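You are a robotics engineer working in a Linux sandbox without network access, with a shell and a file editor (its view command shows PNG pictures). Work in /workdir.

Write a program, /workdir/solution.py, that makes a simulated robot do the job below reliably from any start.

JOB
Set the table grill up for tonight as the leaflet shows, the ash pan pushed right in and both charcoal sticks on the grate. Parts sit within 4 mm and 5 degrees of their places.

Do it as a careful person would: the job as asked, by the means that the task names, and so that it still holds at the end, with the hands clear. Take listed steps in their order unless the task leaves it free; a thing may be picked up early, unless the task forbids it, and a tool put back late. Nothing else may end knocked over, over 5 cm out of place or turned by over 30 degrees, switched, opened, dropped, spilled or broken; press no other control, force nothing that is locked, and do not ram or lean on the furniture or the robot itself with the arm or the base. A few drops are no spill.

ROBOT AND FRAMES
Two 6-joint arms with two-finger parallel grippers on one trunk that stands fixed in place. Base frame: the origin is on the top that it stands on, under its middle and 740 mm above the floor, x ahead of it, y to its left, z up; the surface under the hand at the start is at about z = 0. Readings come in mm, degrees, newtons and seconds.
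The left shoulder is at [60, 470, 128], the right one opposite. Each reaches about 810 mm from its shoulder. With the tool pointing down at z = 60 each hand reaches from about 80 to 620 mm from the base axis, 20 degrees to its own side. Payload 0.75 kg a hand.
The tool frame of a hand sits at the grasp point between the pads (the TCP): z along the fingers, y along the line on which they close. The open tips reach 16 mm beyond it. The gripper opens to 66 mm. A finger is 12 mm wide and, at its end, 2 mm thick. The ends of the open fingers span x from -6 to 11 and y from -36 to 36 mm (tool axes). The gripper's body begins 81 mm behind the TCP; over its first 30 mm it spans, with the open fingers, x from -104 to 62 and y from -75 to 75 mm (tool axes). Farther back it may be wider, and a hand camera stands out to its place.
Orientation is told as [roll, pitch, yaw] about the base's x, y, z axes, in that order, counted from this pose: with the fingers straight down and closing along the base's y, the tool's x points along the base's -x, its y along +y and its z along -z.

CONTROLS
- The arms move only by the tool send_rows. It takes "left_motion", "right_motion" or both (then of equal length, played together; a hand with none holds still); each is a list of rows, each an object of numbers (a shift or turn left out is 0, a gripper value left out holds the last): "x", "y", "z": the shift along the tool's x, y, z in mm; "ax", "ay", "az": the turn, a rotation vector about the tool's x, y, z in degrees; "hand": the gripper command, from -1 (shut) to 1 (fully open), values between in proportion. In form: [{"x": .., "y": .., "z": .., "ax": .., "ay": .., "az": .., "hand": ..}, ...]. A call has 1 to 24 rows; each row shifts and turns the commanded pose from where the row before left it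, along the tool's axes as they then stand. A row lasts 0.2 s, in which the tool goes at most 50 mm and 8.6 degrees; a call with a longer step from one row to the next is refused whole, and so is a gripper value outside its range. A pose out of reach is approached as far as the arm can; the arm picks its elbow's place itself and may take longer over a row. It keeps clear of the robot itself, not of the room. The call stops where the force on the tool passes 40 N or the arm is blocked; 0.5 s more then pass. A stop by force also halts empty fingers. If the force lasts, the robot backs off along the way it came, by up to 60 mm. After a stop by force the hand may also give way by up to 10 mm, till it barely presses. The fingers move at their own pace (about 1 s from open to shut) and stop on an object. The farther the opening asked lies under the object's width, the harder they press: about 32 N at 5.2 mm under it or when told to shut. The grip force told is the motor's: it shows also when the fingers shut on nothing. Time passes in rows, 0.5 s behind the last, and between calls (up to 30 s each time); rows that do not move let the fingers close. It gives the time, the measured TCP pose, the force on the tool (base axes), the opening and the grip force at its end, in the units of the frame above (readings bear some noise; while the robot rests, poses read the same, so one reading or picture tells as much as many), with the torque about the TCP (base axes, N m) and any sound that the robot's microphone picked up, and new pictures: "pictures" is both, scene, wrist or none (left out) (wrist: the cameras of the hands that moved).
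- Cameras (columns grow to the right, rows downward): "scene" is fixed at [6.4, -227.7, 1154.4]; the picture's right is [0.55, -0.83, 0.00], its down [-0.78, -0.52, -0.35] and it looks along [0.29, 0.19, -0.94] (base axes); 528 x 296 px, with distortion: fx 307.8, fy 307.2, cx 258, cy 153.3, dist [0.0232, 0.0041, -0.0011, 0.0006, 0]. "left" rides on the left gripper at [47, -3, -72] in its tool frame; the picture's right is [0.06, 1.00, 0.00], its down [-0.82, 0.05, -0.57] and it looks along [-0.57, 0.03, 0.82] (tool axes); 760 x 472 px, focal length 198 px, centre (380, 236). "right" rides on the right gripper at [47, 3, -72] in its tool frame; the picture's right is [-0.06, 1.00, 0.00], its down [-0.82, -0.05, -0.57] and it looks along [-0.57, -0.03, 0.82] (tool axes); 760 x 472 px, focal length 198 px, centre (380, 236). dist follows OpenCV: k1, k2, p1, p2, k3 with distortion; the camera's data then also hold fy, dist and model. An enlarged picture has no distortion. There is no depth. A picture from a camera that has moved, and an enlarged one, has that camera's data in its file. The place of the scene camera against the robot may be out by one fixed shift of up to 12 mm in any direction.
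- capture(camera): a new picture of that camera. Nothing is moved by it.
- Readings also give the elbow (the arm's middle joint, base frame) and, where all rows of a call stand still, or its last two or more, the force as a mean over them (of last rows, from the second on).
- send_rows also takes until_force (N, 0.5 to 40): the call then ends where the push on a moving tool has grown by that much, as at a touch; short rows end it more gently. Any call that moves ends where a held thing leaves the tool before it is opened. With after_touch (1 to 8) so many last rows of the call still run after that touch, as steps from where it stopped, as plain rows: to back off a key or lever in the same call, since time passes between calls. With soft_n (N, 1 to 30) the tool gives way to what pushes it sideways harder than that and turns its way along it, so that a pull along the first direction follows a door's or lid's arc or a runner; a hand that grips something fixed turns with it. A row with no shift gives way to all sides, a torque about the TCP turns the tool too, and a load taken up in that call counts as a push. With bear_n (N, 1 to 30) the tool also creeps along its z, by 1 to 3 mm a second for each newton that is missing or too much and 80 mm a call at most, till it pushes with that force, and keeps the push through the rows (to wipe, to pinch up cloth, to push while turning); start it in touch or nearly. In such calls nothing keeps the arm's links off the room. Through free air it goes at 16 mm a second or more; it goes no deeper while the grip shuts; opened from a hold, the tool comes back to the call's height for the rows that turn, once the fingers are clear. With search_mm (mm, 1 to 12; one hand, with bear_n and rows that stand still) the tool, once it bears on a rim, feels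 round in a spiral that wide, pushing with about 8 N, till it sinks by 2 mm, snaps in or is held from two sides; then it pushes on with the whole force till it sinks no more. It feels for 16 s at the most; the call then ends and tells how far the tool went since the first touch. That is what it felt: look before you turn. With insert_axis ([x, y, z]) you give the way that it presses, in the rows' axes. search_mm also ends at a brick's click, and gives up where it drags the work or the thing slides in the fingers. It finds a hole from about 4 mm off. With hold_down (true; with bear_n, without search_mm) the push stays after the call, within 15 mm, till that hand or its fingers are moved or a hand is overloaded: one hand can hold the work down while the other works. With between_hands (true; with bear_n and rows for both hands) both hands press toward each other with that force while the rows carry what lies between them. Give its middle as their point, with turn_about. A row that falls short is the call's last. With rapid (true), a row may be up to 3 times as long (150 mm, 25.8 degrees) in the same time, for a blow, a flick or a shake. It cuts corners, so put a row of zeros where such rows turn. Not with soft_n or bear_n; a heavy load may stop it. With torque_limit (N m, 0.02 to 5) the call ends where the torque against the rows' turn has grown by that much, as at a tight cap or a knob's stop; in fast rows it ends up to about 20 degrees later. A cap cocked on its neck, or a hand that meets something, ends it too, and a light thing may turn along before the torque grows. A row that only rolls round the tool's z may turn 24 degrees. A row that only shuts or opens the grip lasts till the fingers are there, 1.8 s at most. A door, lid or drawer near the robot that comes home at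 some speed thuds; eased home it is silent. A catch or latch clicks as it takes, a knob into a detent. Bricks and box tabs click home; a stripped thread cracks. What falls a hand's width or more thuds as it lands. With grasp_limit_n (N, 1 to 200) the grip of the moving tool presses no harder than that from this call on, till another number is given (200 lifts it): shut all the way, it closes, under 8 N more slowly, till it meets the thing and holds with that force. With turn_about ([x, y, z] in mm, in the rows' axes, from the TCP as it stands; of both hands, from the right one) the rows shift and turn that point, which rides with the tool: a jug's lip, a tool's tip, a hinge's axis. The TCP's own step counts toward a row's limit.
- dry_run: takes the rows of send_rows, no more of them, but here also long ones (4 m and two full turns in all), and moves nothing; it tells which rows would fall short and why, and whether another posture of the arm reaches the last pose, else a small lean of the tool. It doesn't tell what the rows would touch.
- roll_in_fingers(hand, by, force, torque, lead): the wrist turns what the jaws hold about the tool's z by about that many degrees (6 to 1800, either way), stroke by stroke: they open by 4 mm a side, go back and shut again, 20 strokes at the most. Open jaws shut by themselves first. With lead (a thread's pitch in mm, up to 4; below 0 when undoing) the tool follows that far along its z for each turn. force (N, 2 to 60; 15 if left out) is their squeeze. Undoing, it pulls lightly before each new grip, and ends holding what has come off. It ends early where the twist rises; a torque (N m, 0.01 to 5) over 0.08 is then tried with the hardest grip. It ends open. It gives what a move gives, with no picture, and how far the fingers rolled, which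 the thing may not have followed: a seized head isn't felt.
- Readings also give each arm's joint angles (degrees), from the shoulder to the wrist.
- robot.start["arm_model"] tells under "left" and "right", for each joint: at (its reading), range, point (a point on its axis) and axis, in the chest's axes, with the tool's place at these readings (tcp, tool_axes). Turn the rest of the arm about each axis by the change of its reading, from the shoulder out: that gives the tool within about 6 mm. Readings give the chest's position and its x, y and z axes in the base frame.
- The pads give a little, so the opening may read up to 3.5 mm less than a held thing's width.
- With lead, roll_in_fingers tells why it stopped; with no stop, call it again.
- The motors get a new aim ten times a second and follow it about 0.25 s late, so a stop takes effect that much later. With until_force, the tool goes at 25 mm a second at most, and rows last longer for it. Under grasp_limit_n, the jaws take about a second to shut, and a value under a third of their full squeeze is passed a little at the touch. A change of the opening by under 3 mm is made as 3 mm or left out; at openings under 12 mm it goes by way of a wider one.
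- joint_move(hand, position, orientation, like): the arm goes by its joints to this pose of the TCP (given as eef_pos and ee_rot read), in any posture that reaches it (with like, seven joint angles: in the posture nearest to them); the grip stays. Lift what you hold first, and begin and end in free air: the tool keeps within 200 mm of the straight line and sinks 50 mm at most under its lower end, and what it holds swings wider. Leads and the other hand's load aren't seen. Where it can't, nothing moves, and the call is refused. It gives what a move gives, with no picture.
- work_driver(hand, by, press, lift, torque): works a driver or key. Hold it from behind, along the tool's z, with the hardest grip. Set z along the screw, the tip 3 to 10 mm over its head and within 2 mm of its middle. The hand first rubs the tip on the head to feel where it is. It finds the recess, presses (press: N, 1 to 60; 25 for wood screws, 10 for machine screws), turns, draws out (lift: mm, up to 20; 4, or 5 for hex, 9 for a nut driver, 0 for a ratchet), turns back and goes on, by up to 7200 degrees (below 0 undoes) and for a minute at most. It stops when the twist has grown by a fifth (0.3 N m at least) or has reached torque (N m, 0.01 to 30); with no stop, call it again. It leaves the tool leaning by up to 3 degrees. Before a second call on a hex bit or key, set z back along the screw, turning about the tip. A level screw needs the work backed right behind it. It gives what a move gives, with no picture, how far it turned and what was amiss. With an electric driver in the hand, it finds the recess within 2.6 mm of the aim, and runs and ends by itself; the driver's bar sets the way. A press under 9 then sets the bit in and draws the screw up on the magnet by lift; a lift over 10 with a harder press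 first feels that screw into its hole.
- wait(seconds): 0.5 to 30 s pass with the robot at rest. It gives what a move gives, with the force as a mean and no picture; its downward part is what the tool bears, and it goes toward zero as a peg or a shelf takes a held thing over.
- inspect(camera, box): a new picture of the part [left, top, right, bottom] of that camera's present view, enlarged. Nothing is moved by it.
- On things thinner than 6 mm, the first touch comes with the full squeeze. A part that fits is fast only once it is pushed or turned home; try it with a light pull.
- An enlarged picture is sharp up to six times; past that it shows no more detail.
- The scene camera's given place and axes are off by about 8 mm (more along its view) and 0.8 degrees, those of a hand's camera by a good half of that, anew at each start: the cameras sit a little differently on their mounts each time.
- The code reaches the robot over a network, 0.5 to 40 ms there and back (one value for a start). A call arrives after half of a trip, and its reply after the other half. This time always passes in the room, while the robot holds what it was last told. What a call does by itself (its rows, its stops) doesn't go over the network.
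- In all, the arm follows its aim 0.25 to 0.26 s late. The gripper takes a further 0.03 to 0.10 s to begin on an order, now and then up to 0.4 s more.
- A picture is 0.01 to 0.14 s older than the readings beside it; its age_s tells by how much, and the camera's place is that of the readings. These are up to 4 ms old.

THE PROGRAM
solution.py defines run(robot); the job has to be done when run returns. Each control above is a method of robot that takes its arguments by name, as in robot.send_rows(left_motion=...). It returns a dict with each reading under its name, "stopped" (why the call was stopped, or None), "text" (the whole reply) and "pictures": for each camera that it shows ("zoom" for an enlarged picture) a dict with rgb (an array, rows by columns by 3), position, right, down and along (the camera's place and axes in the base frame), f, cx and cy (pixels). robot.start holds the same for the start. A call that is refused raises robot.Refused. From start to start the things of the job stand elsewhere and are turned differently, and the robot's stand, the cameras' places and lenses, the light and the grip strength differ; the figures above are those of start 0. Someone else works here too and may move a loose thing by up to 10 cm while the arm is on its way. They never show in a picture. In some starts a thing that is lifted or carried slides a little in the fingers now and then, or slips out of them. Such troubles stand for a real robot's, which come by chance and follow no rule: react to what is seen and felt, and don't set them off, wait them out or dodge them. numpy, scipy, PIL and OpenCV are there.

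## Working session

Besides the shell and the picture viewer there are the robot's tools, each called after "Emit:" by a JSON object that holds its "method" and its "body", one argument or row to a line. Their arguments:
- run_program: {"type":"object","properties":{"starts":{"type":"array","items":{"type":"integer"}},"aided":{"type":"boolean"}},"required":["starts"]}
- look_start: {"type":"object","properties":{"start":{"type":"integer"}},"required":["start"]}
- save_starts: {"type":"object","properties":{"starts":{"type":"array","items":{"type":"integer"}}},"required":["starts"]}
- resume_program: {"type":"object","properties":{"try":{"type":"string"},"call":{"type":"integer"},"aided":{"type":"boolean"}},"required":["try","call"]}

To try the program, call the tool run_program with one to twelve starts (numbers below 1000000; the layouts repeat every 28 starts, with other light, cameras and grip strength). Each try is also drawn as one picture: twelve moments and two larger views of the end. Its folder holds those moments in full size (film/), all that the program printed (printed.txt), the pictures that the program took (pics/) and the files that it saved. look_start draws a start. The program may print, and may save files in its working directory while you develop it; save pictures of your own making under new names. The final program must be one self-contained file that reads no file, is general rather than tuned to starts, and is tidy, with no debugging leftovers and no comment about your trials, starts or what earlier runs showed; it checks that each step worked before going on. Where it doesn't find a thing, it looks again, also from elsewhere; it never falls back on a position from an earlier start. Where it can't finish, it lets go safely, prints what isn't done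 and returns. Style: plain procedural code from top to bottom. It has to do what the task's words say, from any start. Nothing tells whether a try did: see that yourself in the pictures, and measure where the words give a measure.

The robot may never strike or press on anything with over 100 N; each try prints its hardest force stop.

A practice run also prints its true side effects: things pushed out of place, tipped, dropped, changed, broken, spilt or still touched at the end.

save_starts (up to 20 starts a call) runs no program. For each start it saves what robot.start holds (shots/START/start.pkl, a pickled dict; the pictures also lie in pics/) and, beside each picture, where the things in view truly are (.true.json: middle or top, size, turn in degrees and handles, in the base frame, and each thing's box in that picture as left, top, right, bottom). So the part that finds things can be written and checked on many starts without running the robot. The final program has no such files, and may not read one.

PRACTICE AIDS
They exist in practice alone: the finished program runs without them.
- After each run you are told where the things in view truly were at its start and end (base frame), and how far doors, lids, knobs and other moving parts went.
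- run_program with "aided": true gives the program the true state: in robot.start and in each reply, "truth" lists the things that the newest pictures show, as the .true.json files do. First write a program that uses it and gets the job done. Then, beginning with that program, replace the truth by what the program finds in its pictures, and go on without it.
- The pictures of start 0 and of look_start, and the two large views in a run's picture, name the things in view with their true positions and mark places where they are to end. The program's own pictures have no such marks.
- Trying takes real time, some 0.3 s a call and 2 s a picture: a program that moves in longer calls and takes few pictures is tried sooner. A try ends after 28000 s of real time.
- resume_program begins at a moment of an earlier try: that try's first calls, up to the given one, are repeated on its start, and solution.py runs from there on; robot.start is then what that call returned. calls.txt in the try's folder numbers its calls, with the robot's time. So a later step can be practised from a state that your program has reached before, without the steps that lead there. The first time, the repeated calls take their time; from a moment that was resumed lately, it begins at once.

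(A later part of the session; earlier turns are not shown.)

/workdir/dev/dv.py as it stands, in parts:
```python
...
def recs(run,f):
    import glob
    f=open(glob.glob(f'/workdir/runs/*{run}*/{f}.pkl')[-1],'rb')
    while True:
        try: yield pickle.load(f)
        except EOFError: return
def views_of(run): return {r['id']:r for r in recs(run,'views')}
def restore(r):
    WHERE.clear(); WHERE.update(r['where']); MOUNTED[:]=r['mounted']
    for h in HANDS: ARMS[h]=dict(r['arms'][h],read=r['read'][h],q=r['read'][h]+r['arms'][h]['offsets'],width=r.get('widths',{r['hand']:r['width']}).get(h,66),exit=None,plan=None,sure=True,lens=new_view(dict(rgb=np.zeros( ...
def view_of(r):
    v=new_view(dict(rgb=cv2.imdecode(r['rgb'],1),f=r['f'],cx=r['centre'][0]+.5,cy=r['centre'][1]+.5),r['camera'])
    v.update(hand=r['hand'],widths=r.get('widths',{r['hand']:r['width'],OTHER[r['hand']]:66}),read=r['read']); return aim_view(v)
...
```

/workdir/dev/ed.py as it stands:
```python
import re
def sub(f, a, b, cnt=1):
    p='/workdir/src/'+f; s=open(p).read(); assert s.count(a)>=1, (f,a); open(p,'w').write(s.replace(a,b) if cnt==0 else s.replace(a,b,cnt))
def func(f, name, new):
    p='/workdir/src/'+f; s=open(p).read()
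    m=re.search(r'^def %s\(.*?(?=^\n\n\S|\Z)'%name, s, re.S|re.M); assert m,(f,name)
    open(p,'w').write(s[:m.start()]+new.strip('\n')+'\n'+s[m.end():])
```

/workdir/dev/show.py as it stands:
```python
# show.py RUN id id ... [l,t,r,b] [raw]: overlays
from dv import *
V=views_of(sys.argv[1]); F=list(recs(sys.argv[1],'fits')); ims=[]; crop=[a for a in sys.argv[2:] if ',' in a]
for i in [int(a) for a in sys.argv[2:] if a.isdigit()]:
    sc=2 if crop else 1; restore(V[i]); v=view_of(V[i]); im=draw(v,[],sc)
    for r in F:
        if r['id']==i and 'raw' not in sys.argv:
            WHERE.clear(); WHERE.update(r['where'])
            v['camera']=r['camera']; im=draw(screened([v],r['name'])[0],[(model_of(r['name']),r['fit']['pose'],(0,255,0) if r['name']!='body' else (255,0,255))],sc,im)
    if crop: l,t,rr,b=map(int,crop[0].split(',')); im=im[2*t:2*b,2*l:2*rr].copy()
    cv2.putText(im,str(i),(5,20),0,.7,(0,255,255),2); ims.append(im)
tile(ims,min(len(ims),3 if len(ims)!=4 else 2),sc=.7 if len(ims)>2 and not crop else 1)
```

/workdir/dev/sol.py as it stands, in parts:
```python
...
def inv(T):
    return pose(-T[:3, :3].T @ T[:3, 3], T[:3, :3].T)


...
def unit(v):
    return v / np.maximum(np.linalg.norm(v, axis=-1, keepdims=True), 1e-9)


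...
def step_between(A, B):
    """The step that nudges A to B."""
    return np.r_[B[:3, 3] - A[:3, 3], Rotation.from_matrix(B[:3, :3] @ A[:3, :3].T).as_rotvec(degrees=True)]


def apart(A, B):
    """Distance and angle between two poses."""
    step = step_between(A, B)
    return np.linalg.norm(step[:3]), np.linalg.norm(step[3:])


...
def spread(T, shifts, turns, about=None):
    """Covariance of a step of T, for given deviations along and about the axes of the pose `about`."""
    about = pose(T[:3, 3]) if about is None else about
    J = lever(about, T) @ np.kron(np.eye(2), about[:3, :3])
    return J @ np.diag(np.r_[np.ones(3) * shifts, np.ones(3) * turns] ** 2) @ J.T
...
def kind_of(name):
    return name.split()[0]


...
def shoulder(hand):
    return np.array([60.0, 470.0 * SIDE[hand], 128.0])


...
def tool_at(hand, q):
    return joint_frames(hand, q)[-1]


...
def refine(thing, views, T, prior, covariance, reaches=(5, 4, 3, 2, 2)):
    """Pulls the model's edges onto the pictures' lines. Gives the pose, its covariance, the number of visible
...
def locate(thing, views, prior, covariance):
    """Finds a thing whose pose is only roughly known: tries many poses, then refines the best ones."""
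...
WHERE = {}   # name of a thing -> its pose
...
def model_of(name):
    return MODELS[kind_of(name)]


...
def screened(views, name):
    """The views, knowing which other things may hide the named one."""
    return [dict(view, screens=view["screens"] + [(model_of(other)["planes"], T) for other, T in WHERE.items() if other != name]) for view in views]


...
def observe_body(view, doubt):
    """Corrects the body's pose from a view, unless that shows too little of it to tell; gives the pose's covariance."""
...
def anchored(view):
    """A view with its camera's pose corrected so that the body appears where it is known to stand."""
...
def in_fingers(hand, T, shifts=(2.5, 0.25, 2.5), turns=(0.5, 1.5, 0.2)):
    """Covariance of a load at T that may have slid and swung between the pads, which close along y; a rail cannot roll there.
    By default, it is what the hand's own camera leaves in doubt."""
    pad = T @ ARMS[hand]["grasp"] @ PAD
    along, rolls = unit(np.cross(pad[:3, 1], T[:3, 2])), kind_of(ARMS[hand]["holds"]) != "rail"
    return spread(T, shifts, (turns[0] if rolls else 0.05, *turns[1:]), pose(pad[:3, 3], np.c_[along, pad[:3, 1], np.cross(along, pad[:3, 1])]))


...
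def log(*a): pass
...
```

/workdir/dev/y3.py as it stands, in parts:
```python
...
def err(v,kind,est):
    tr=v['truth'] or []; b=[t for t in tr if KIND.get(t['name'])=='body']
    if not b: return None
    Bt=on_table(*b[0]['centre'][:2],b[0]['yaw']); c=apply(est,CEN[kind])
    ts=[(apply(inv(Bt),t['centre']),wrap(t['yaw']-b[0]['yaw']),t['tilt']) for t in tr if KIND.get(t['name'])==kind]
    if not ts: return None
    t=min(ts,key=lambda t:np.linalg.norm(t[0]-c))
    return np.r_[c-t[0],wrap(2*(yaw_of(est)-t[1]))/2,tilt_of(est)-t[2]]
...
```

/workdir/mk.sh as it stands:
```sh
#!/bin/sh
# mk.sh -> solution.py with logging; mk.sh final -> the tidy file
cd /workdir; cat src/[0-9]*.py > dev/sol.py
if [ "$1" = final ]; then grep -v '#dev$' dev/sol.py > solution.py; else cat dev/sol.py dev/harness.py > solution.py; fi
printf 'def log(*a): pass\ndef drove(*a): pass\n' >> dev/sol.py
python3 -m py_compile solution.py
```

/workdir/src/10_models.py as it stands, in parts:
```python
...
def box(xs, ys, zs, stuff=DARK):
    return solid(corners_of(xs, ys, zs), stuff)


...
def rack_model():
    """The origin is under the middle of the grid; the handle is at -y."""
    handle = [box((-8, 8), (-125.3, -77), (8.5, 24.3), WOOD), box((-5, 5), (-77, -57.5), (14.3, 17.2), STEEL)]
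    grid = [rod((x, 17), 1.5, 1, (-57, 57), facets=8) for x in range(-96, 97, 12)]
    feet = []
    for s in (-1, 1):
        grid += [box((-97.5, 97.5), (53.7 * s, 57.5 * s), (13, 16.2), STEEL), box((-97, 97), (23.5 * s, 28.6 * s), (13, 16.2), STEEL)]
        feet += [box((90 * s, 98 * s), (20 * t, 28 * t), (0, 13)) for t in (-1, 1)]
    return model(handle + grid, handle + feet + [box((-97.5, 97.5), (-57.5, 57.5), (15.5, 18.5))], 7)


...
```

View /tmp/m.png

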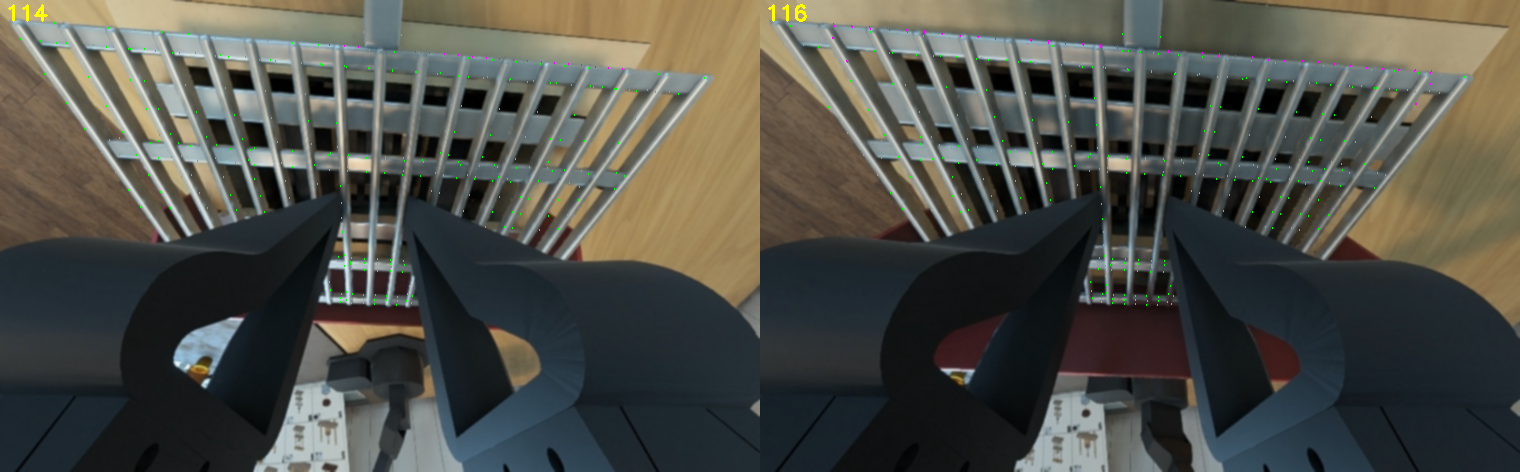

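```bash
cd /workdir/dev; cat > y6.py <<'EOF'
# side view alone against truth: y6.py kind runs...
from y3 import *
import sol
kind=sys.argv[1]; E=[]
for run in [os.path.basename(r) for p in sys.argv[2:] for r in sorted(glob.glob('/workdir/runs/%s*'%p))]:
    V=views_of(run); F=list(recs(run,'fits')); R=[]
    for n,r in enumerate(F):
        if r['tag']!='cross' or kind_of(r['name'])!=kind or (F[n-1]['tag']=='cross'): continue
        b=V[r['id']]; name=r['name']; restore(b)
        try: side=anchored(view_of(b))
        except Trouble: continue
        T=WHERE[name]; f=locate(model_of(name),screened([side],name),T,spread(T,5,(1.5,1.5,1.5)))
        e=err(b,kind,inv(WHERE['body'])@f['pose'])
        if e is None: continue
        ray=unit(WHERE['body'][:3,:3].T@(T[:3,3]-side['camera'][:3,3])); a=e[:3]@ray
        R.append(np.r_[a,e[:3]-a*ray,e[3:]])
    if R: R=np.array(R); E+=list(R); print(run[-7:],len(R),'ray',ray,'f%.0f d%.0f'%(b['f'],apart(side['camera'],T)[0]),'along',R[:,0],'across mean',R[:,1:4].mean(0))
E=np.array(E); print(len(E),'mean',E.mean(0),'sd',E.std(0))
EOF
export OMP_NUM_THREADS=1 OPENBLAS_NUM_THREADS=1; (python3 y6.py rack 026 025 > /tmp/a.txt 2>&1) & (python3 y6.py guard 026 025 > /tmp/b.txt 2>&1); wait; cat /tmp/a.txt /tmp/b.txt; python3 y6.py rail 026 025 | cut -c1-200
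```

```text
tart118 9 ray [ 0.7 -0.4 -0.5] f498 d324 along [-3.3 -6.4 -3.8  2.4  1.9  3.  -2.   0.1 -4.2] across mean [-0.6 -0.5 -0.7]
tart135 3 ray [ 0.9  0.2 -0.4] f465 d386 along [ 1.2 -1.2  0.6] across mean [-0.  -0.  -0.1]
tart138 5 ray [ 0.9  0.  -0.5] f456 d314 along [-2.6 -1.8 -1.7 -1.3 -1.9] across mean [-0.6 -0.8 -1.3]
tart140 3 ray [-0.8 -0.  -0.7] f724 d402 along [0.9 1.1 1.1] across mean [-0.2 -1.2  0.3]
tart142 9 ray [ 0.7 -0.3 -0.7] f423 d316 along [1.4 1.4 2.1 1.9 1.5 2.5 1.3 1.9 1.3] across mean [-0.8 -0.6 -0.5]
tart143 5 ray [-0.7 -0.4 -0.7] f649 d477 along [0.1 1.8 2.1 1.7 2.2] across mean [ 0.2 -0.5  0.1]
tart148 10 ray [ 0.6 -0.2 -0.7] f430 d311 along [-0.2  0.8  1.  -0.3  1.9  0.   2.3  2.9  2.4  1.5] across mean [-0.7 -0.8 -0.5]
tart157 5 ray [-0.7 -0.3 -0.6] f563 d370 along [3.3 1.8 3.2 2.9 3.3] across mean [-0.  -0.5  0.3]
tart162 3 ray [ 0.9  0.4 -0.3] f516 d416 along [0.  0.6 0.1] across mean [ 0.1 -0.5 -0.5]
tart164 3 ray [ 0.9  0.1 -0.4] f448 d359 along [-0.5  3.1 -1.1] across mean [-0.3 -0.8 -1.1]
tart118 7 ray [ 0.7 -0.3 -0.6] f431 d319 along [-2.6  3.2  2.4  2.6  2.1 -1.2  2.1] across mean [ 0.  -0.3  0.2]
tart126 3 ray [-0.8 -0.1 -0.6] f984 d643 along [4.9 6.1 5.2] across mean [-0.2 -1.1  0.6]
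tart129 3 ray [-0.8 -0.2 -0.6] f659 d412 along [1.  2.3 2.3] across mean [ 0.2 -0.8 -0. ]
tart131 3 ray [ 0.7 -0.2 -0.7] f760 d493 along [-0.7  1.1  0. ] across mean [-0.3 -0.5 -0.2]
tart138 6 ray [ 0.8 -0.2 -0.6] f947 d602 along [ 6.7  4.2  5.7 -1.8  2.7  3.4] across mean [-0.1 -0.3 -0. ]
tart148 2 ray [ 0.8 -0.3 -0.5] f448 d389 along [ 5.  -2.2] across mean [-0.6 -0.5 -0.7]
79 mean [ 1.1 -0.3 -0.6 -0.3  0.2  0.3] sd [2.4 0.6 0.5 0.8 0.5 0.5]
tart118 4 ray [-0.4  0.7 -0.6] f492 d366 along [1.6 0.8 1.1 0.8] across mean [0.1 0.  0. ]
tart135 6 ray [-0.6 -0.6 -0.6] f527 d300 along [-0.9  5.2  1.1  1.9  1.   0.7] across mean [ 1.5  2.4 -2.7]
tart138 4 ray [ 0.5  0.6 -0.7] f396 d345 along [-0.5  0.1 -0.4 -0.5] across mean [ 0.  -0.5 -0.4]
tart140 4 ray [ 0.   0.7 -0.8] f514 d348 along [-0.7 -0.3 -0.3 -1. ] across mean [-0.4 -0.9 -0.8]
tart142 4 ray [ 0.3 -0.7 -0.6] f984 d583 along [1.7 1.5 0.8 1.3] across mean [-0.3 -0.2  0.1]
tart143 4 ray [ 0.1  0.8 -0.6] f432 d366 along [ 0.5  0.1  0.5 -0.1] across mean [0.5 0.2 0.4]
tart148 4 ray [-0.   0.7 -0.7] f611 d399 along [ 0.  -0.7 -0.2 -0.4] across mean [-0.1 -0.4 -0.4]
tart157 6 ray [-0.5 -0.7 -0.5] f610 d353 along [ 1.9  1.   1.  -0.6  1.8  0.9] across mean [-0.   0.   0.1]
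tart162 8 ray [-0.3 -0.9 -0.4] f644 d420 along [1.9 1.2 1.2 0.9 1.6 1.7 1.1 1.2] across mean [-0.3  0.   0.2]
tart164 6 ray [-0.4  0.7 -0.6] f429 d331 along [ 0.1  0.2  0.2  0.  -0.2 -0.2] across mean [-0.5 -0.4 -0.1]
tart118 4 ray [ 0.1  0.8 -0.6] f528 d381 along [-0.1  0.4 -0.3 -0.3] across mean [ 0.3 -0.2 -0.2]
tart126 4 ray [-0.4  0.7 -0.6] f500 d458 along [0.4 0.7 0.7 1.4] across mean [-0.3 -0.3 -0.1]
tart129 4 ray [-0.5 -0.6 -0.6] f584 d357 along [0.7 0.6 1.2 0.8] across mean [ 0.4 -0.6  0.3]
tart131 4 ray [-0.1  0.9 -0.4] f658 d495 along [-0.2  0.5  0.4  1.1] across mean [ 0.3 -0.  -0.1]
tart135 4 ray [-0.4 -0.6 -0.7] f688 d395 along [0.3 0.9 0.6 0.4] across mean [ 0.8 -0.1 -0.3]
tart138 18 ray [-0.1  0.9 -0.5] f511 d406 along [-0.4  0.7  0.5 -0.3  0.2  0.4  0.3  0.2  0.1  0.2  0.5 -0.1  0.2  0.1  0.1  3.   0.6  0.5] across mean [-0.1 -0.3 -0.6]
tart143 4 ray [ 0.1  0.8 -0.6] f477 d332 along [ 0.7 -0.1  0.5 -0.1] across mean [ 0.3 -0.7 -0.8]
tart148 4 ray [-0.4  0.8 -0.5] f693 d558 along [0.9 1.1 0.7 1.3] across mean [-0.2 -0.1  0. ]
96 mean [ 0.6  0.1 -0.1 -0.4  0.2 -0.3] sd [0.9 0.9 1.4 1.4 0.4 1.7]
tart118 6 ray [-0.2  0.8 -0.6] f514 d340 along [ 0.3  0.5  0.8 -0.2  0.5 -1. ] across mean [-0.1 -0.1 -0.1]
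tart135 6 ray [-0.4 -0.8 -0.5] f753 d433 along [ 1.4 -1.  -7.   0.7 -0.8  0.1] across mean [ 0.6 -0.1 -0.2]
tart138 6 ray [ 0.1 -0.8 -0.6] f694 d359 along [ 2.5  2.2  0.8  0.3  0.6 -4.4] across mean [ 0.1 -0.1  0.1]
tart140 12 ray [-0.2  0.9 -0.4] f786 d427 along [ 0.3  0.4  1.   1.6  0.6 -0.3  0.9  1.2  0.7 -0.7  1.3 -5.2] across mean [-0.4 -0.1 -0.2]
tart142 14 ray [ 0.2 -0.9 -0.4] f813 d516 along [-0.7  0.1  2.3 -0.4 -1.9 -0.3 -1.3 -0.5 -0.7  0.6 -1.3 -0.5 -0.6 -0.4] across mean [ 0.4  0.4 -0.7]
tart143 6 ray [ 0.4  0.9 -0.4] f595 d432 along [ 0.6  3.3  2.3 -1.5 -2.7  0.4] across mean [ 0.3 -0.2  0.1]
tart148 8 ray [ 0.  -1.  -0.2] f837 d538 along [ 0.3 -0.1 -0.   0.4 -0.1 -0.6  1.  -1.7] across mean [ 0.3 -0.1 -0.1]
tart157 6 ray [-0.6 -0.6 -0.5] f866 d524 along [-3.5 -0.1 -0.4 -0.4  1.2 -4. ] across mean [-0.4  0.3 -0.1]
tart162 6 ray [-0.4 -0.8 -0.5] f772 d421 along [-1.7  0.8  0.8 -0.3  1.2  0.7] across mean [-0.1 -0.1  0.2]
tart164 8 ray [-0.3  0.9 -0.4] f495 d334 along [2.4 2.4 2.4 2.  1.2 1.6 0.  1.5] across mean [-0.3 -0.1  0.1]
tart118 6 ray [-0.3  0.9 -0.3] f717 d396 along [ 1.  -0.1  2.2  1.9  0.7 -1.2] across mean [0.4 0.1 0.1]
tart126 8 ray [-0.4  0.7 -0.5] f441 d338 along [-0.3 -1.5 -3.8 -0.3  1.   2.3  1.3  2.2] across mean [-0.4 -0.4 -0.2]
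tart129 8 ray [-0.4 -0.9 -0.3] f799 d420 along [ 1.2  1.   0.1  1.8 -1.7  0.6 -1.8  0.8] across mean [ 0.3 -0.3  0.1]
tart131 10 ray [ 0.3 -0.9 -0.4] f767 d526 along [ 0.2  1.7  0.8  2.3  1.8  0.2 -0.4 -1.6  1.5  0.8] across mean [ 0.7  0.5 -0.5]
tart135 6 ray [-0.4 -0.6 -0.7] f708 d483 along [ 0.6  1.7 -0.1 -1.1 -2.7 -1.9] across mean [ 0.   0.1 -0.2]
tart138 6 ray [ 0.3 -0.9 -0.4] f965 d499 along [ 0.6  0.5  0.6  1.  -0.1 -2.4] across mean [-0.2 -0.1  0.1]
tart143 6 ray [-0.2 -0.9 -0.5] f484 d331 along [ 1.7 -0.8  2.5 -0.9  1.6  1.9] across mean [ 0.7 -0.   0.1]
tart148 8 ray [-0.2  0.9 -0.2] f610 d355 along [ 0.7 -0.7  0.3 -0.   1.4  0.6  0.6  0.6] across mean [-0.4 -0.  -0.1]
136 mean [ 0.2  0.1  0.  -0.1  0.   1.1] sd [1.6 0.9 0.6 0.8 0.6 1. ]
```

```bash
cd /workdir/dev; python3 - <<'EOF'
from ed import *
sub('10_models.py','[box((-97.5, 97.5), (-57.5, 57.5), (15.5, 18.5))], 7)','[box((-100, 100), (-61, 61), (15.5, 18.5))], 7)')
EOF
cd ..; ./mk.sh; cd dev; export OMP_NUM_THREADS=1 OPENBLAS_NUM_THREADS=1; python3 y5.py rack 026 | cut -c1-190
```

```text
118 114 115 own [ 0.1 -1.7  0.3 -0.1  0.5] new [-2.1 -0.6 -1.1  0.1  0.3] old [-4.1 -1.1 -0.8  0.   0.2] ob0.78/0.78/57 lo0.63/0.63/325 an0.85/0.84/245 cr0.74/0.43/432 me0.74/0.43/432
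118 116 117 own [ -4.3 -14.9  -0.8   0.    0.2] new [-2.9 -7.1 -1.5  0.   0.2] old [ -5.6 -12.6   8.8   0.1   0.4] ob0.69/0.69/72 lo0.62/0.61/327 an0.68/0.31/324 cr0.67/0.23/440 me0.67/0.23/
118 139 140 own [ -0.5 -13.8  -4.    0.4   0.6] new [ 2.8 -1.7 -3.2  0.7 -0.4] old [ 0.9 -6.  -0.8  0.9 -0.6] ob0.70/0.64/72 lo0.59/0.58/316 an0.80/0.74/360 cr0.71/0.41/457 me0.71/0.41/457
118 160 161 own [-0.  -0.1  1.4  0.  -0.7] new [ 0.5  0.7  0.7  0.1 -0.1] old [-2.9  1.8  1.6  0.   0.1] ob0.87/0.87/53 lo0.65/0.57/318 an0.92/0.89/436 cr0.71/0.68/440 me0.71/0.68/440
118 162 163 own [ -3.1 -12.6  -1.2   0.1   0.4] new [ 0.9 -3.7 -3.9 -0.1  1.3] old [-1.4 -3.7 -2.5 -0.3  1.7] ob0.71/0.71/72 lo0.65/0.50/312 an0.87/0.75/329 cr0.69/0.39/372 me0.69/0.39/372
138 130 131 own [-1.  -2.2 -0.4  0.3 -0.7] new [-0.1 -1.4 -0.9  0.3 -0.4] old [-4.1 -1.6  1.   0.2 -0.4] ob0.92/0.92/41 lo0.70/0.55/323 an0.85/0.84/262 cr0.74/0.28/433 me0.74/0.28/433
138 132 133 own [-4.4 -0.1  2.6  0.9  0.3] new [-3.5 -0.8  0.   0.8  0.2] old [-2.2 -0.8 -0.7  0.7  0.2] ob0.97/0.97/23 lo0.66/0.55/325 an0.84/0.84/285 cr0.75/0.31/441 me0.75/0.31/441
140 158 159 own [-0.9 -2.5  0.6 -0.3  1.4] new [-0.9 -1.1  0.2 -0.1  0.8] old [-1.9 -1.5 -0.7 -0.1  0.6] ob0.80/0.78/70 lo0.72/0.68/329 an0.86/0.82/237 cr0.74/0.24/397 me0.74/0.24/397
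142 178 179 own [ 0.1 -0.9 -1.7 -0.3  0.2] new [-0.2 -1.1 -0.9 -0.1  0.2] old [-3.2  0.3  1.3 -0.3  0.3] ob0.89/0.89/39 lo0.61/0.40/329 an0.87/0.77/506 cr0.71/0.26/464 me0.71/0.26/464
142 180 181 own [-2.6 -0.3  1.9 -1.  -0.9] new [-1.5 -0.1  0.6 -0.8 -0.5] old [-2.8 -1.1 -1.5 -0.7 -0.6] ob0.89/0.89/37 lo0.62/0.46/328 an0.87/0.80/487 cr0.75/0.11/469 me0.75/0.11/469
142 186 187 own [-1.2 -1.7 -1.3 -0.   0.6] new [-1.  -0.3  0.3 -0.2  0.1] old [-0.9 -2.1  0.3  0.2  0.1] ob0.55/0.35/31 lo0.62/0.50/321 an0.88/0.76/489 cr0.76/0.15/445 me0.76/0.15/445
142 192 193 own [-2.3 -1.2 -0.1  0.1 -0.7] new [-1.3 -0.4 -0.6 -0.  -0.4] old [-1.7 -1.4 -3.8  0.  -0.5] ob0.94/0.94/36 lo0.66/0.67/331 an0.88/0.77/494 cr0.75/0.19/470 me0.75/0.19/470
143 140 141 own [ 1.2 -0.  -1.4 -0.3 -0.6] new [ 1.8 -2.4 -2.8 -0.2  0.2] old [ 1.7 -2.6 -2.9 -0.   0.2] ob0.75/0.75/72 lo0.63/0.41/324 an0.94/0.91/506 cr0.79/0.50/456 me0.79/0.50/456
148 162 163 own [ 0.8 -0.7 -1.1  0.2 -0.6] new [ 0.6 -1.6 -1.6 -0.2 -0.7] old [-3.2  1.1  1.6  0.  -0.4] ob1.00/1.00/2 lo0.67/0.51/269 an0.88/0.81/491 cr0.77/0.39/436 me0.77/0.39/436
148 164 165 own [-4.1  6.5 -1.8 -0.1  1.2] new [-4.3 -1.1 -1.2 -0.5  1.8] old [-5.3  0.1  0.2  0.1  0.2] ob0.00/0.00/0 lo0.61/0.58/267 an0.84/0.72/487 cr0.72/0.44/425 me0.72/0.44/425
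148 166 167 own [-4.9  7.2 -6.8  0.3  0.3] new [-2.2  0.3  0.9  0.4  0.5] old [-5.4 -0.2  1.1 -0.   0.4] ob0.36/0.36/17 lo0.63/0.59/233 an0.83/0.71/490 cr0.73/0.39/378 me0.73/0.39/378
148 168 169 own [-6.4  1.4  2.7  0.2  1.5] new [-5.1  0.   0.8  0.2 -0.5] old [-5.5 -0.1  0.9  0.1 -0.5] ob0.00/0.00/0 lo0.53/0.40/221 an0.84/0.74/494 cr0.80/0.45/424 me0.80/0.45/424
148 170 171 own [-3.9  3.2 -6.8  0.5 -0.5] new [-2.1  0.2  0.7  0.4 -0.4] old [-3.9  1.2  0.3  0.4 -1.6] ob0.00/0.00/0 lo0.59/0.55/259 an0.85/0.79/473 cr0.72/0.36/357 me0.72/0.36/357
148 172 173 own [-3.   3.3 -6.7 -0.2  1.5] new [-3.4 -0.3 -1.4 -0.6 -0.9] old [-4.   1.2  1.6  0.1 -0.4] ob0.00/0.00/0 lo0.57/0.56/267 an0.85/0.77/474 cr0.70/0.30/421 me0.70/0.30/421
148 174 175 own [-5.2  4.2 -4.7  0.9  2.7] new [-3.  -0.   0.9  1.1  0.7] old [-3.4 -0.1  0.5  1.3  1. ] ob0.18/0.18/6 lo0.55/0.49/247 an0.84/0.80/472 cr0.74/0.40/376 me0.74/0.40/376
148 225 226 own [-0.1 -2.3 -1.5  0.2  0.9] new [ 0.2 -1.8 -1.5  0.1  1.2] old [ 0.4 -1.8 -1.1  0.2  0.2] ob0.91/0.98/29 lo0.66/0.54/279 an0.88/0.85/450 cr0.74/0.25/425 me0.74/0.25/425
157 140 141 own [ 0.7 -0.2 -0.   0.2  0.7] new [ 0.6 -0.3  0.3  0.1  0.3] old [2.2 0.2 1.5 0.3 0.3] ob0.89/0.89/59 lo0.67/0.66/334 an0.85/0.81/491 cr0.77/0.52/424 me0.77/0.52/424
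162 181 182 own [-0.8 -1.8 -3.5  0.1  0.3] new [-1.8  1.2 -0.8 -0.   0.7] old [-1.7 -0.7 -0.3  0.2  0.1] ob0.00/0.00/0 lo0.69/0.43/315 an0.82/0.80/566 cr0.61/0.46/307 me0.61/0.46/307
164 112 113 own [-0.4 -0.2 -2.7 -0.6 -0.3] new [ 4.3 -1.5 -1.3 -0.7  1.2] old [ 0.2 -0.7 -1.6 -0.4 -0.1] ob0.92/0.91/74 lo0.69/0.56/332 an0.76/0.77/333 cr0.77/0.73/382 me0.77/0.73/382
55 rms own/new/old
[[2.07, 3.71, 2.21, 0.41, 0.73], [1.66, 1.4, 1.13, 0.42, 0.55], [2.25, 2.15, 1.67, 0.43, 0.5]]
[[ 6.4 14.9  6.8  1.   2.7]
 [ 5.1  7.1  3.9  1.1  1.8]
 [ 5.6 12.6  8.8  1.3  1.7]]
```

```bash
cd /workdir/dev; cat > y7.py <<'EOF'
from y3 import *
import sol
for run,i in (('026_start118',116),('026_start118',139),('026_start118',162),('026_start148',164),('026_start148',166),('026_start148',172)):
    V=views_of(run); a=V[i]; b=V[i+1]; h=a['hand']; restore(a); own=view_of(a); name='rack'
    E=lambda T: err(b,'rack',inv(WHERE['body'])@T)
    print(run,i,'prior',E(WHERE[name])); B=WHERE['body']; observe_body(own,1.5); print(' body step',step_between(np.eye(4),inv(B)@WHERE['body']),E(WHERE[name]))
    T, thing, views = WHERE[name], model_of(name), screened([own], name)
    f=refine(thing, views, T, T, in_fingers(h, T, (0.8, 0.4, 0.8), (0.5, 0.7, 0.5))); print('  %.2f %.2f'%(f['match'],f['worst']),E(f['pose']))
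    for shifts, turns in (((1.5, 0.7, 1.5), (2, 3, 1.5)), ((7, 1, 7), (6, 12, 3))):
        f=locate(thing, views, T, in_fingers(h, T, shifts, turns)); print('  %.2f %.2f'%(f['match'],f['worst']),E(f['pose']))
EOF
export OMP_NUM_THREADS=1 OPENBLAS_NUM_THREADS=1; python3 y7.py; python3 show.py 026_start148 162 164 166 raw
```

```text
026_start118 116 prior [-4.6 -0.7 -0.1  0.   0.1]
 body step [ 0.3  1.8  3.4 -1.3 -0.   0.1] [-4.8 -5.8 -4.4 -0.   1.3]
  0.41 0.34 [-5.  -6.  -4.4 -0.1  1.5]
  0.50 0.42 [-4.2 -9.3 -2.4 -0.2  0.4]
  0.62 0.51 [ -4.1 -14.9  -2.7   0.3   0.3]
026_start118 139 prior [-1.6 -1.2  0.3  0.9 -0.9]
 body step [-0.1  2.6  0.7 -1.5 -0.1 -0.3] [-1.  -7.5 -1.5  1.2  0.5]
  0.38 0.37 [-1.  -7.6 -1.7  0.7  0.2]
  0.65 0.62 [ -0.9 -14.6  -2.2   1.1  -0.6]
  0.63 0.61 [ -1.1 -14.6  -2.8   1.1  -0.2]
026_start118 162 prior [-3.4  2.   1.6  0.2  0.1]
 body step [-0.4  1.8  1.6 -1.1  0.2  0.2] [-3.4 -2.7 -0.7 -0.   1.1]
  0.42 0.27 [-3.2 -2.6 -1.3 -0.1  0.7]
  0.52 0.43 [-3.  -7.7 -1.5  0.5  0.3]
  0.64 0.54 [ -3.5 -12.3  -2.4   0.2   0.5]
026_start148 164 prior [-3.8  1.6  1.5  0.   0.1]
 body step [0. 0. 0. 0. 0. 0.] [-3.8  1.6  1.5  0.   0.1]
  0.38 0.16 [-4.   2.   0.9  0.2  0.4]
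  0.61 0.57 [-4.   6.5 -2.1 -0.1  1. ]
  0.57 0.48 [-4.   8.6 -6.  -0.4  1.1]
026_start148 166 prior [-5.   0.2 -0.   0.   0.3]
 body step [0. 0. 0. 0. 0. 0.] [-5.   0.2 -0.   0.   0.3]
  0.31 0.18 [-5.   0.4 -0.4  0.1  0.6]
  0.53 0.48 [-6.1  2.7  2.2 -0.   2.1]
  0.56 0.50 [-4.6  7.3 -8.6  0.5  3.6]
026_start148 172 prior [-3.6  1.   0.7 -0.1 -1.7]
 body step [0. 0. 0. 0. 0. 0.] [-3.6  1.   0.7 -0.1 -1.7]
  0.38 0.27 [-3.4  0.5  0.9  0.1 -1.4]
  0.60 0.57 [-3.2  3.  -5.9 -0.3 -0.9]
  0.61 0.35 [-3.7  3.6 -8.1 -0.3  0.2]
```

View /tmp/m.png

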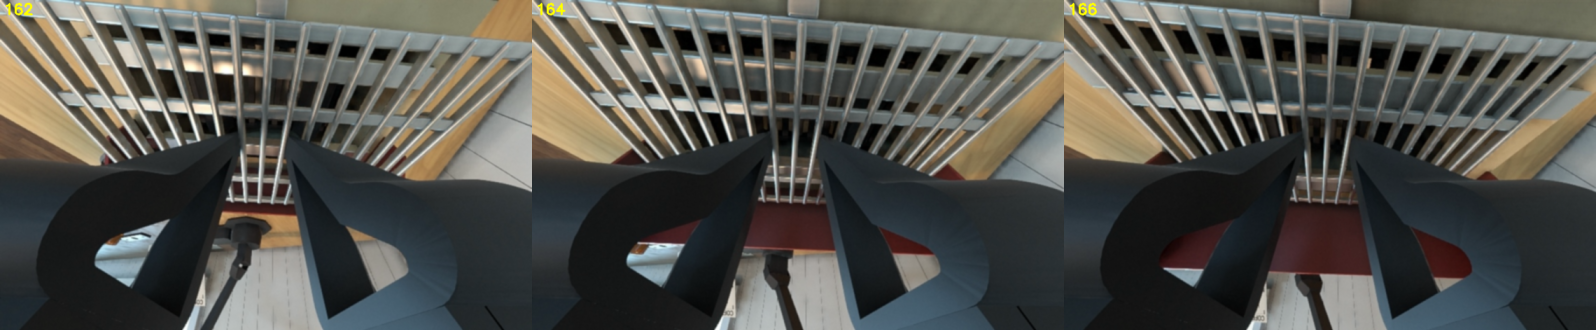

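```bash
cd /workdir; grep -c STOP runs/02[3-6]*/log.txt | grep -v ":0"; grep -h STOP runs/02[3-6]*/log.txt | cut -c1-110; cd dev; cat > t1.py <<'EOF'
from dv import *
import glob,os
np.set_printoptions(precision=0,suppress=True,linewidth=200)
for run in sorted(glob.glob('/workdir/runs/02[3-6]*')):
    L=open(run+'/log.txt').read().split('\n'); calls=[int(l.split()[0]) for l in L if ' tow [' in l]
    if not calls: continue
    D={d['call']:d for d in recs(os.path.basename(run),'drives')}
    groups=np.split(calls,np.where(np.diff(calls)>1)[0]+1)
    for g in groups:
        ds=[D[c] for c in g if c in D]; h=ds[0]['hand']; a=tool_at(h,ds[0]['start'])[:3,3]; b=tool_at(h,ds[-1]['read'])[:3,3]; u=unit((b-a)[:2]); r=(a-shoulder(h))[:2]
        print(run[-12:],h[0],'len %3.0f'%np.linalg.norm(b-a),'r %.0f'%np.linalg.norm(r),'radial %5.2f'%(u@unit(r)),'q',ds[0]['start'][:3],'|F|',np.array([np.linalg.norm(d['force']) for d in ds]),'Fz',np.array([d['force'][2] for d in ds[:3]]))
EOF
python3 t1.py
```

```text
runs/023_start112/log.txt:1
runs/023_start116/log.txt:1
runs/023_start129/log.txt:3
runs/023_start135/log.txt:3
runs/023_start138/log.txt:1
runs/025_start143/log.txt:6
runs/025_start148/log.txt:1
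runs/026_start142/log.txt:2
runs/026_start162/log.txt:3
129 t288 STOP stopped in row 4 (right hand): the held thing left the tool; the commanded pose is now the measu
82 t214 STOP stopped in row 8 (right hand): the arm was blocked; the commanded pose is now the measured one ti
152 t307 STOP stopped in row 5 (left hand): the force on the tool passed its limit at 40 N (the readings are f
253 t474 STOP stopped in row 5 (left hand): the force on the tool passed its limit at 40 N (the readings are f
348 t668 STOP stopped in row 4 (left hand): the force on the tool passed its limit at 40 N (the readings are f
128 t272 STOP stopped in row 5 (right hand): the force on the tool passed its limit at 40 N (the readings are 
546 t913 STOP stopped in row 4 (right hand): the force on the tool passed its limit at 41 N (the readings are 
635 t1076 STOP stopped in row 5 (right hand): the force on the tool passed its limit at 41 N (the readings are
237 t427 STOP stopped in row 5 (right hand): the force on the tool passed its limit at 40 N (the readings are 
82 t215 STOP stopped in row 5 (left hand): the arm was blocked; the commanded pose is now the measured one tim
263 t573 STOP stopped in row 7 (left hand): the arm was blocked; the commanded pose is now the measured one ti
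281 t595 STOP stopped in row 7 (left hand): the arm was blocked; the commanded pose is now the measured one ti
299 t618 STOP stopped in row 8 (left hand): the arm was blocked; the commanded pose is now the measured one ti
317 t642 STOP stopped in row 8 (left hand): the arm was blocked; the commanded pose is now the measured one ti
646 t1148 STOP stopped in row 5 (right hand): the held thing left the tool; the commanded pose is now the meas
116 t294 STOP stopped in row 1 (left hand): the arm was blocked; the commanded pose is now the measured one ti
129 t279 STOP stopped in row 6 (right hand): the held thing left the tool; the commanded pose is now the measu
233 t451 STOP stopped in row 5 (left hand): the held thing left the tool; the commanded pose is now the measur
127 t294 STOP stopped in row 4 (right hand): the force on the tool passed its limit at 40 N (the readings are 
171 t360 STOP stopped in row 4 (right hand): the force on the tool passed its limit at 40 N (the readings are 
187 t378 STOP stopped in row 5 (right hand): the force on the tool passed its limit at 40 N (the readings are 
023_start112 l len 105 r 296 radial  0.68 q [ 64.  -7. 120.] |F| [22. 22. 24. 22. 24. 25. 19.] Fz [5. 3. 3.]
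023_start116 r len  15 r 600 radial -0.85 q [44. 39. 54.] |F| [35. 33.] Fz [-2. -2.]
023_start116 l len 122 r 658 radial -0.70 q [51. 40. 59.] |F| [28. 28. 26. 16. 24. 30. 15.] Fz [-4. -5. -4.]
023_start116 r len  86 r 559 radial -0.57 q [44. 31. 68.] |F| [27. 23. 21. 22. 25. 17. 14.] Fz [-0. -0.  0.]
023_start116 l len 130 r 649 radial -0.99 q [52. 41. 59.] |F| [28. 29. 24. 20. 21. 24. 28.] Fz [-2. -4.  1.]
023_start116 r len  30 r 538 radial -0.99 q [51. 40. 51.] |F| [35. 35. 33. 32. 33. 31. 29.] Fz [-1.  1. -0.]
023_start129 l len 142 r 541 radial -0.96 q [31. 25. 78.] |F| [29. 29. 28. 28. 27. 18. 14.] Fz [-3. -5. -4.]Traceback (most recent call last):
  File "/workdir/dev/t1.py", line 5, in <module>
    L=open(run+'/log.txt').read().split('\n'); calls=[int(l.split()[0]) for l in L if ' tow [' in l]
      ~~~~^^^^^^^^^^^^^^^^
FileNotFoundError: [Errno 2] No such file or directory: '/workdir/runs/024_start131/log.txt'
```

```bash
cd /workdir/dev; sed -i "s/    L=open(run/    if not os.path.exists(run+'\/log.txt'): continue\n    L=open(run/" t1.py; python3 t1.py 2>&1 | tail -n +7; cd ..; for r in 023_start129 023_start135 023_start138; do grep -B3 "STOP.*force" runs/$r/log.txt | cut -c1-120; done
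```

```text
023_start129 l len 142 r 541 radial -0.96 q [31. 25. 78.] |F| [29. 29. 28. 28. 27. 18. 14.] Fz [-3. -5. -4.]
025_start129 l len 102 r 511 radial -0.96 q [28. 31. 67.] |F| [34. 30. 30. 29. 28. 29. 18.] Fz [-2. -4. -2.]
025_start143 l len  19 r 593 radial -1.00 q [39. 29. 79.] |F| [25. 19.] Fz [-6. -2.]
025_start143 l len   9 r 557 radial  0.69 q [59. 36. 61.] |F| [22. 23.] Fz [-4. -3.]
025_start143 l len  10 r 606 radial -0.33 q [61. 43. 56.] |F| [30. 26.] Fz [-2. -6.]
025_start143 l len  13 r 602 radial -0.53 q [63. 40. 62.] |F| [30. 27.] Fz [-4. -4.]
025_start143 l len   1 r 543 radial  0.94 q [66. 32. 68.] |F| [18. 25.] Fz [-6. -4.]
025_start143 r len  56 r 577 radial -0.92 q [59. 41. 52.] |F| [35. 35. 32. 30. 31. 27. 32.] Fz [-1. -2. -3.]
025_start143 l len  21 r 523 radial -0.71 q [50. 38. 56.] |F| [30. 32. 30. 24. 13. 34. 32.] Fz [ 0. -1. -1.]
025_start148 l len  61 r 598 radial -0.95 q [46. 36. 60.] |F| [30. 28. 27.] Fz [-4. -1.  0.]
025_start148 r len  95 r 521 radial -0.90 q [59. 34. 61.] |F| [32. 30. 30. 28. 26. 25. 21.] Fz [-1.  1.  1.]
025_start148 l len  58 r 496 radial -0.81 q [60. 28. 72.] |F| [28. 25. 25. 24. 19. 16. 19.] Fz [-3. -5. -2.]
026_start140 l len 105 r 296 radial  0.68 q [ 64.  -7. 121.] |F| [20. 22. 21. 22. 23. 25. 12.] Fz [2. 0. 1.]
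026_start142 r len 140 r 543 radial -1.00 q [31. 26. 77.] |F| [29. 29. 29. 26. 25. 23. 13.] Fz [-1. -1. -0.]
026_start143 l len 138 r 481 radial -0.72 q [49. 28. 73.] |F| [33. 27. 27. 23. 24. 26. 25.] Fz [-2.  0. -8.]
026_start143 r len 140 r 575 radial -0.98 q [73. 43. 47.] |F| [36. 33. 31. 29. 28. 28. 27.] Fz [ 0.  0. -0.]
026_start143 r len  61 r 461 radial  0.82 q [73. 22. 82.] |F| [23. 26. 24. 27. 25.  7. 18.] Fz [-1. -0. -0.]
026_start143 l len  30 r 464 radial  1.00 q [52. 24. 78.] |F| [26. 26. 27. 29. 29. 23. 20.] Fz [-0. -3. -1.]
026_start148 l len 136 r 534 radial -0.89 q [46. 36. 57.] |F| [29. 27. 24. 25. 21. 18. 13.] Fz [ 0. -3. -2.]
026_start157 l len 104 r 514 radial -0.96 q [27. 31. 66.] |F| [34. 30. 29. 27. 27. 22. 15.] Fz [-1. -3. -3.]
026_start162 r len 136 r 582 radial -0.77 q [55. 43. 49.] |F| [36. 35. 32. 23. 12. 21. 13.] Fz [-1. -2. -3.]
026_start162 r len  99 r 587 radial -0.99 q [51. 36. 61.] |F| [33. 31. 29. 29. 20. 22. 30.] Fz [-0. -1. -1.]
026_start162 l len  31 r 505 radial -1.00 q [58. 33. 65.] |F| [34. 33. 34. 33. 32. 31. 28.] Fz [-3. -5. -4.]
026_start164 l len  61 r 475 radial -0.88 q [63. 25. 77.] |F| [26. 25. 23. 22. 22. 19. 18.] Fz [-2. -2. -3.]
147 t301 observe body #39 0.91/0.89/620 [-1.1  0.8  0.2 -0.   0.1 -0.2]
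147 t301 load pan #39 0.85/0.81/32 [-1.   0.  -2.1 -2.4 -4.6  1.2]
151 t305 settled pan [ -3.2   6.4 -12.6   1.3   1.8  -0.2]
152 t307 STOP stopped in row 5 (left hand): the force on the tool passed its limit at 40 N (the readings are from after 
--
247 t467 load pan #65 0.92/0.88/46 [ 0.4  0.3  2.1  2.  -0.8  0.2]
251 t470 settled pan [-1.7 -0.  -3.1  0.3  0.4 -0.2]
252 t472 ease [ -2.2 -15.5  -7.1  -0.4   0.1  -0.6] [-26.8  15.9  20. ]
253 t474 STOP stopped in row 5 (left hand): the force on the tool passed its limit at 40 N (the readings are from after 
--
343 t663 observe body #93 0.88/0.84/593 [-0.2  1.5  0.  -0.  -0.   0.1]
343 t663 load pan #93 0.93/0.91/56 [-0.1 -0.   0.4 -0.5 -2.   0.2]
347 t667 settled pan [-0.4  2.9 -4.1  0.4  0.4 -0.1]
348 t668 STOP stopped in row 4 (left hand): the force on the tool passed its limit at 40 N (the readings are from after 
123 t267 observe body #35 0.85/0.78/460 [-0.2 -0.1  0.2 -0.1  0.  -0.1]
123 t267 load pan #35 0.84/0.80/80 [0.6 0.2 0.7 0.2 0.2 0. ]
127 t270 settled pan [-3.1 -1.1 -3.8 -0.5  0.2 -0. ]
128 t272 STOP stopped in row 5 (right hand): the force on the tool passed its limit at 40 N (the readings are from after
--
543 t908 settled pan [-2.4 -0.5 -1.7 -0.5  0.1  1.5]
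544 t910 ease [-7.4  9.1 -6.3  0.6  0.4  0.5] [ -7.5 -29.2  21.6]
545 t911 ease [-7.6  9.  -6.2  0.6  0.3  0.6] [ -4.5 -28.8  27.5]
546 t913 STOP stopped in row 4 (right hand): the force on the tool passed its limit at 41 N (the readings are from after
--
630 t1071 observe body #161 0.82/0.77/423 [ 0.4  0.2  0.3  0.  -0.3  0.1]
630 t1071 load pan #161 0.77/0.72/132 [-0.5  0.3 -0.6 -0.  -0.2  0.5]
634 t1075 settled pan [ 0.9 -2.2 -4.7 -0.7  0.1  0.6]
635 t1076 STOP stopped in row 5 (right hand): the force on the tool passed its limit at 41 N (the readings are from afte
232 t421 observe body #61 0.87/0.81/377 [ 1.3 14.9  3.2  2.7  0.   1. ]
232 t421 load pan #61 0.86/0.76/99 [ 2.2  6.  -7.5 -3.3 -1.2 -1. ]
236 t425 settled pan [ -5.3  -7.1 -13.5  -2.1   2.3  -0.6]
237 t427 STOP stopped in row 5 (right hand): the force on the tool passed its limit at 40 N (the readings are from after
```

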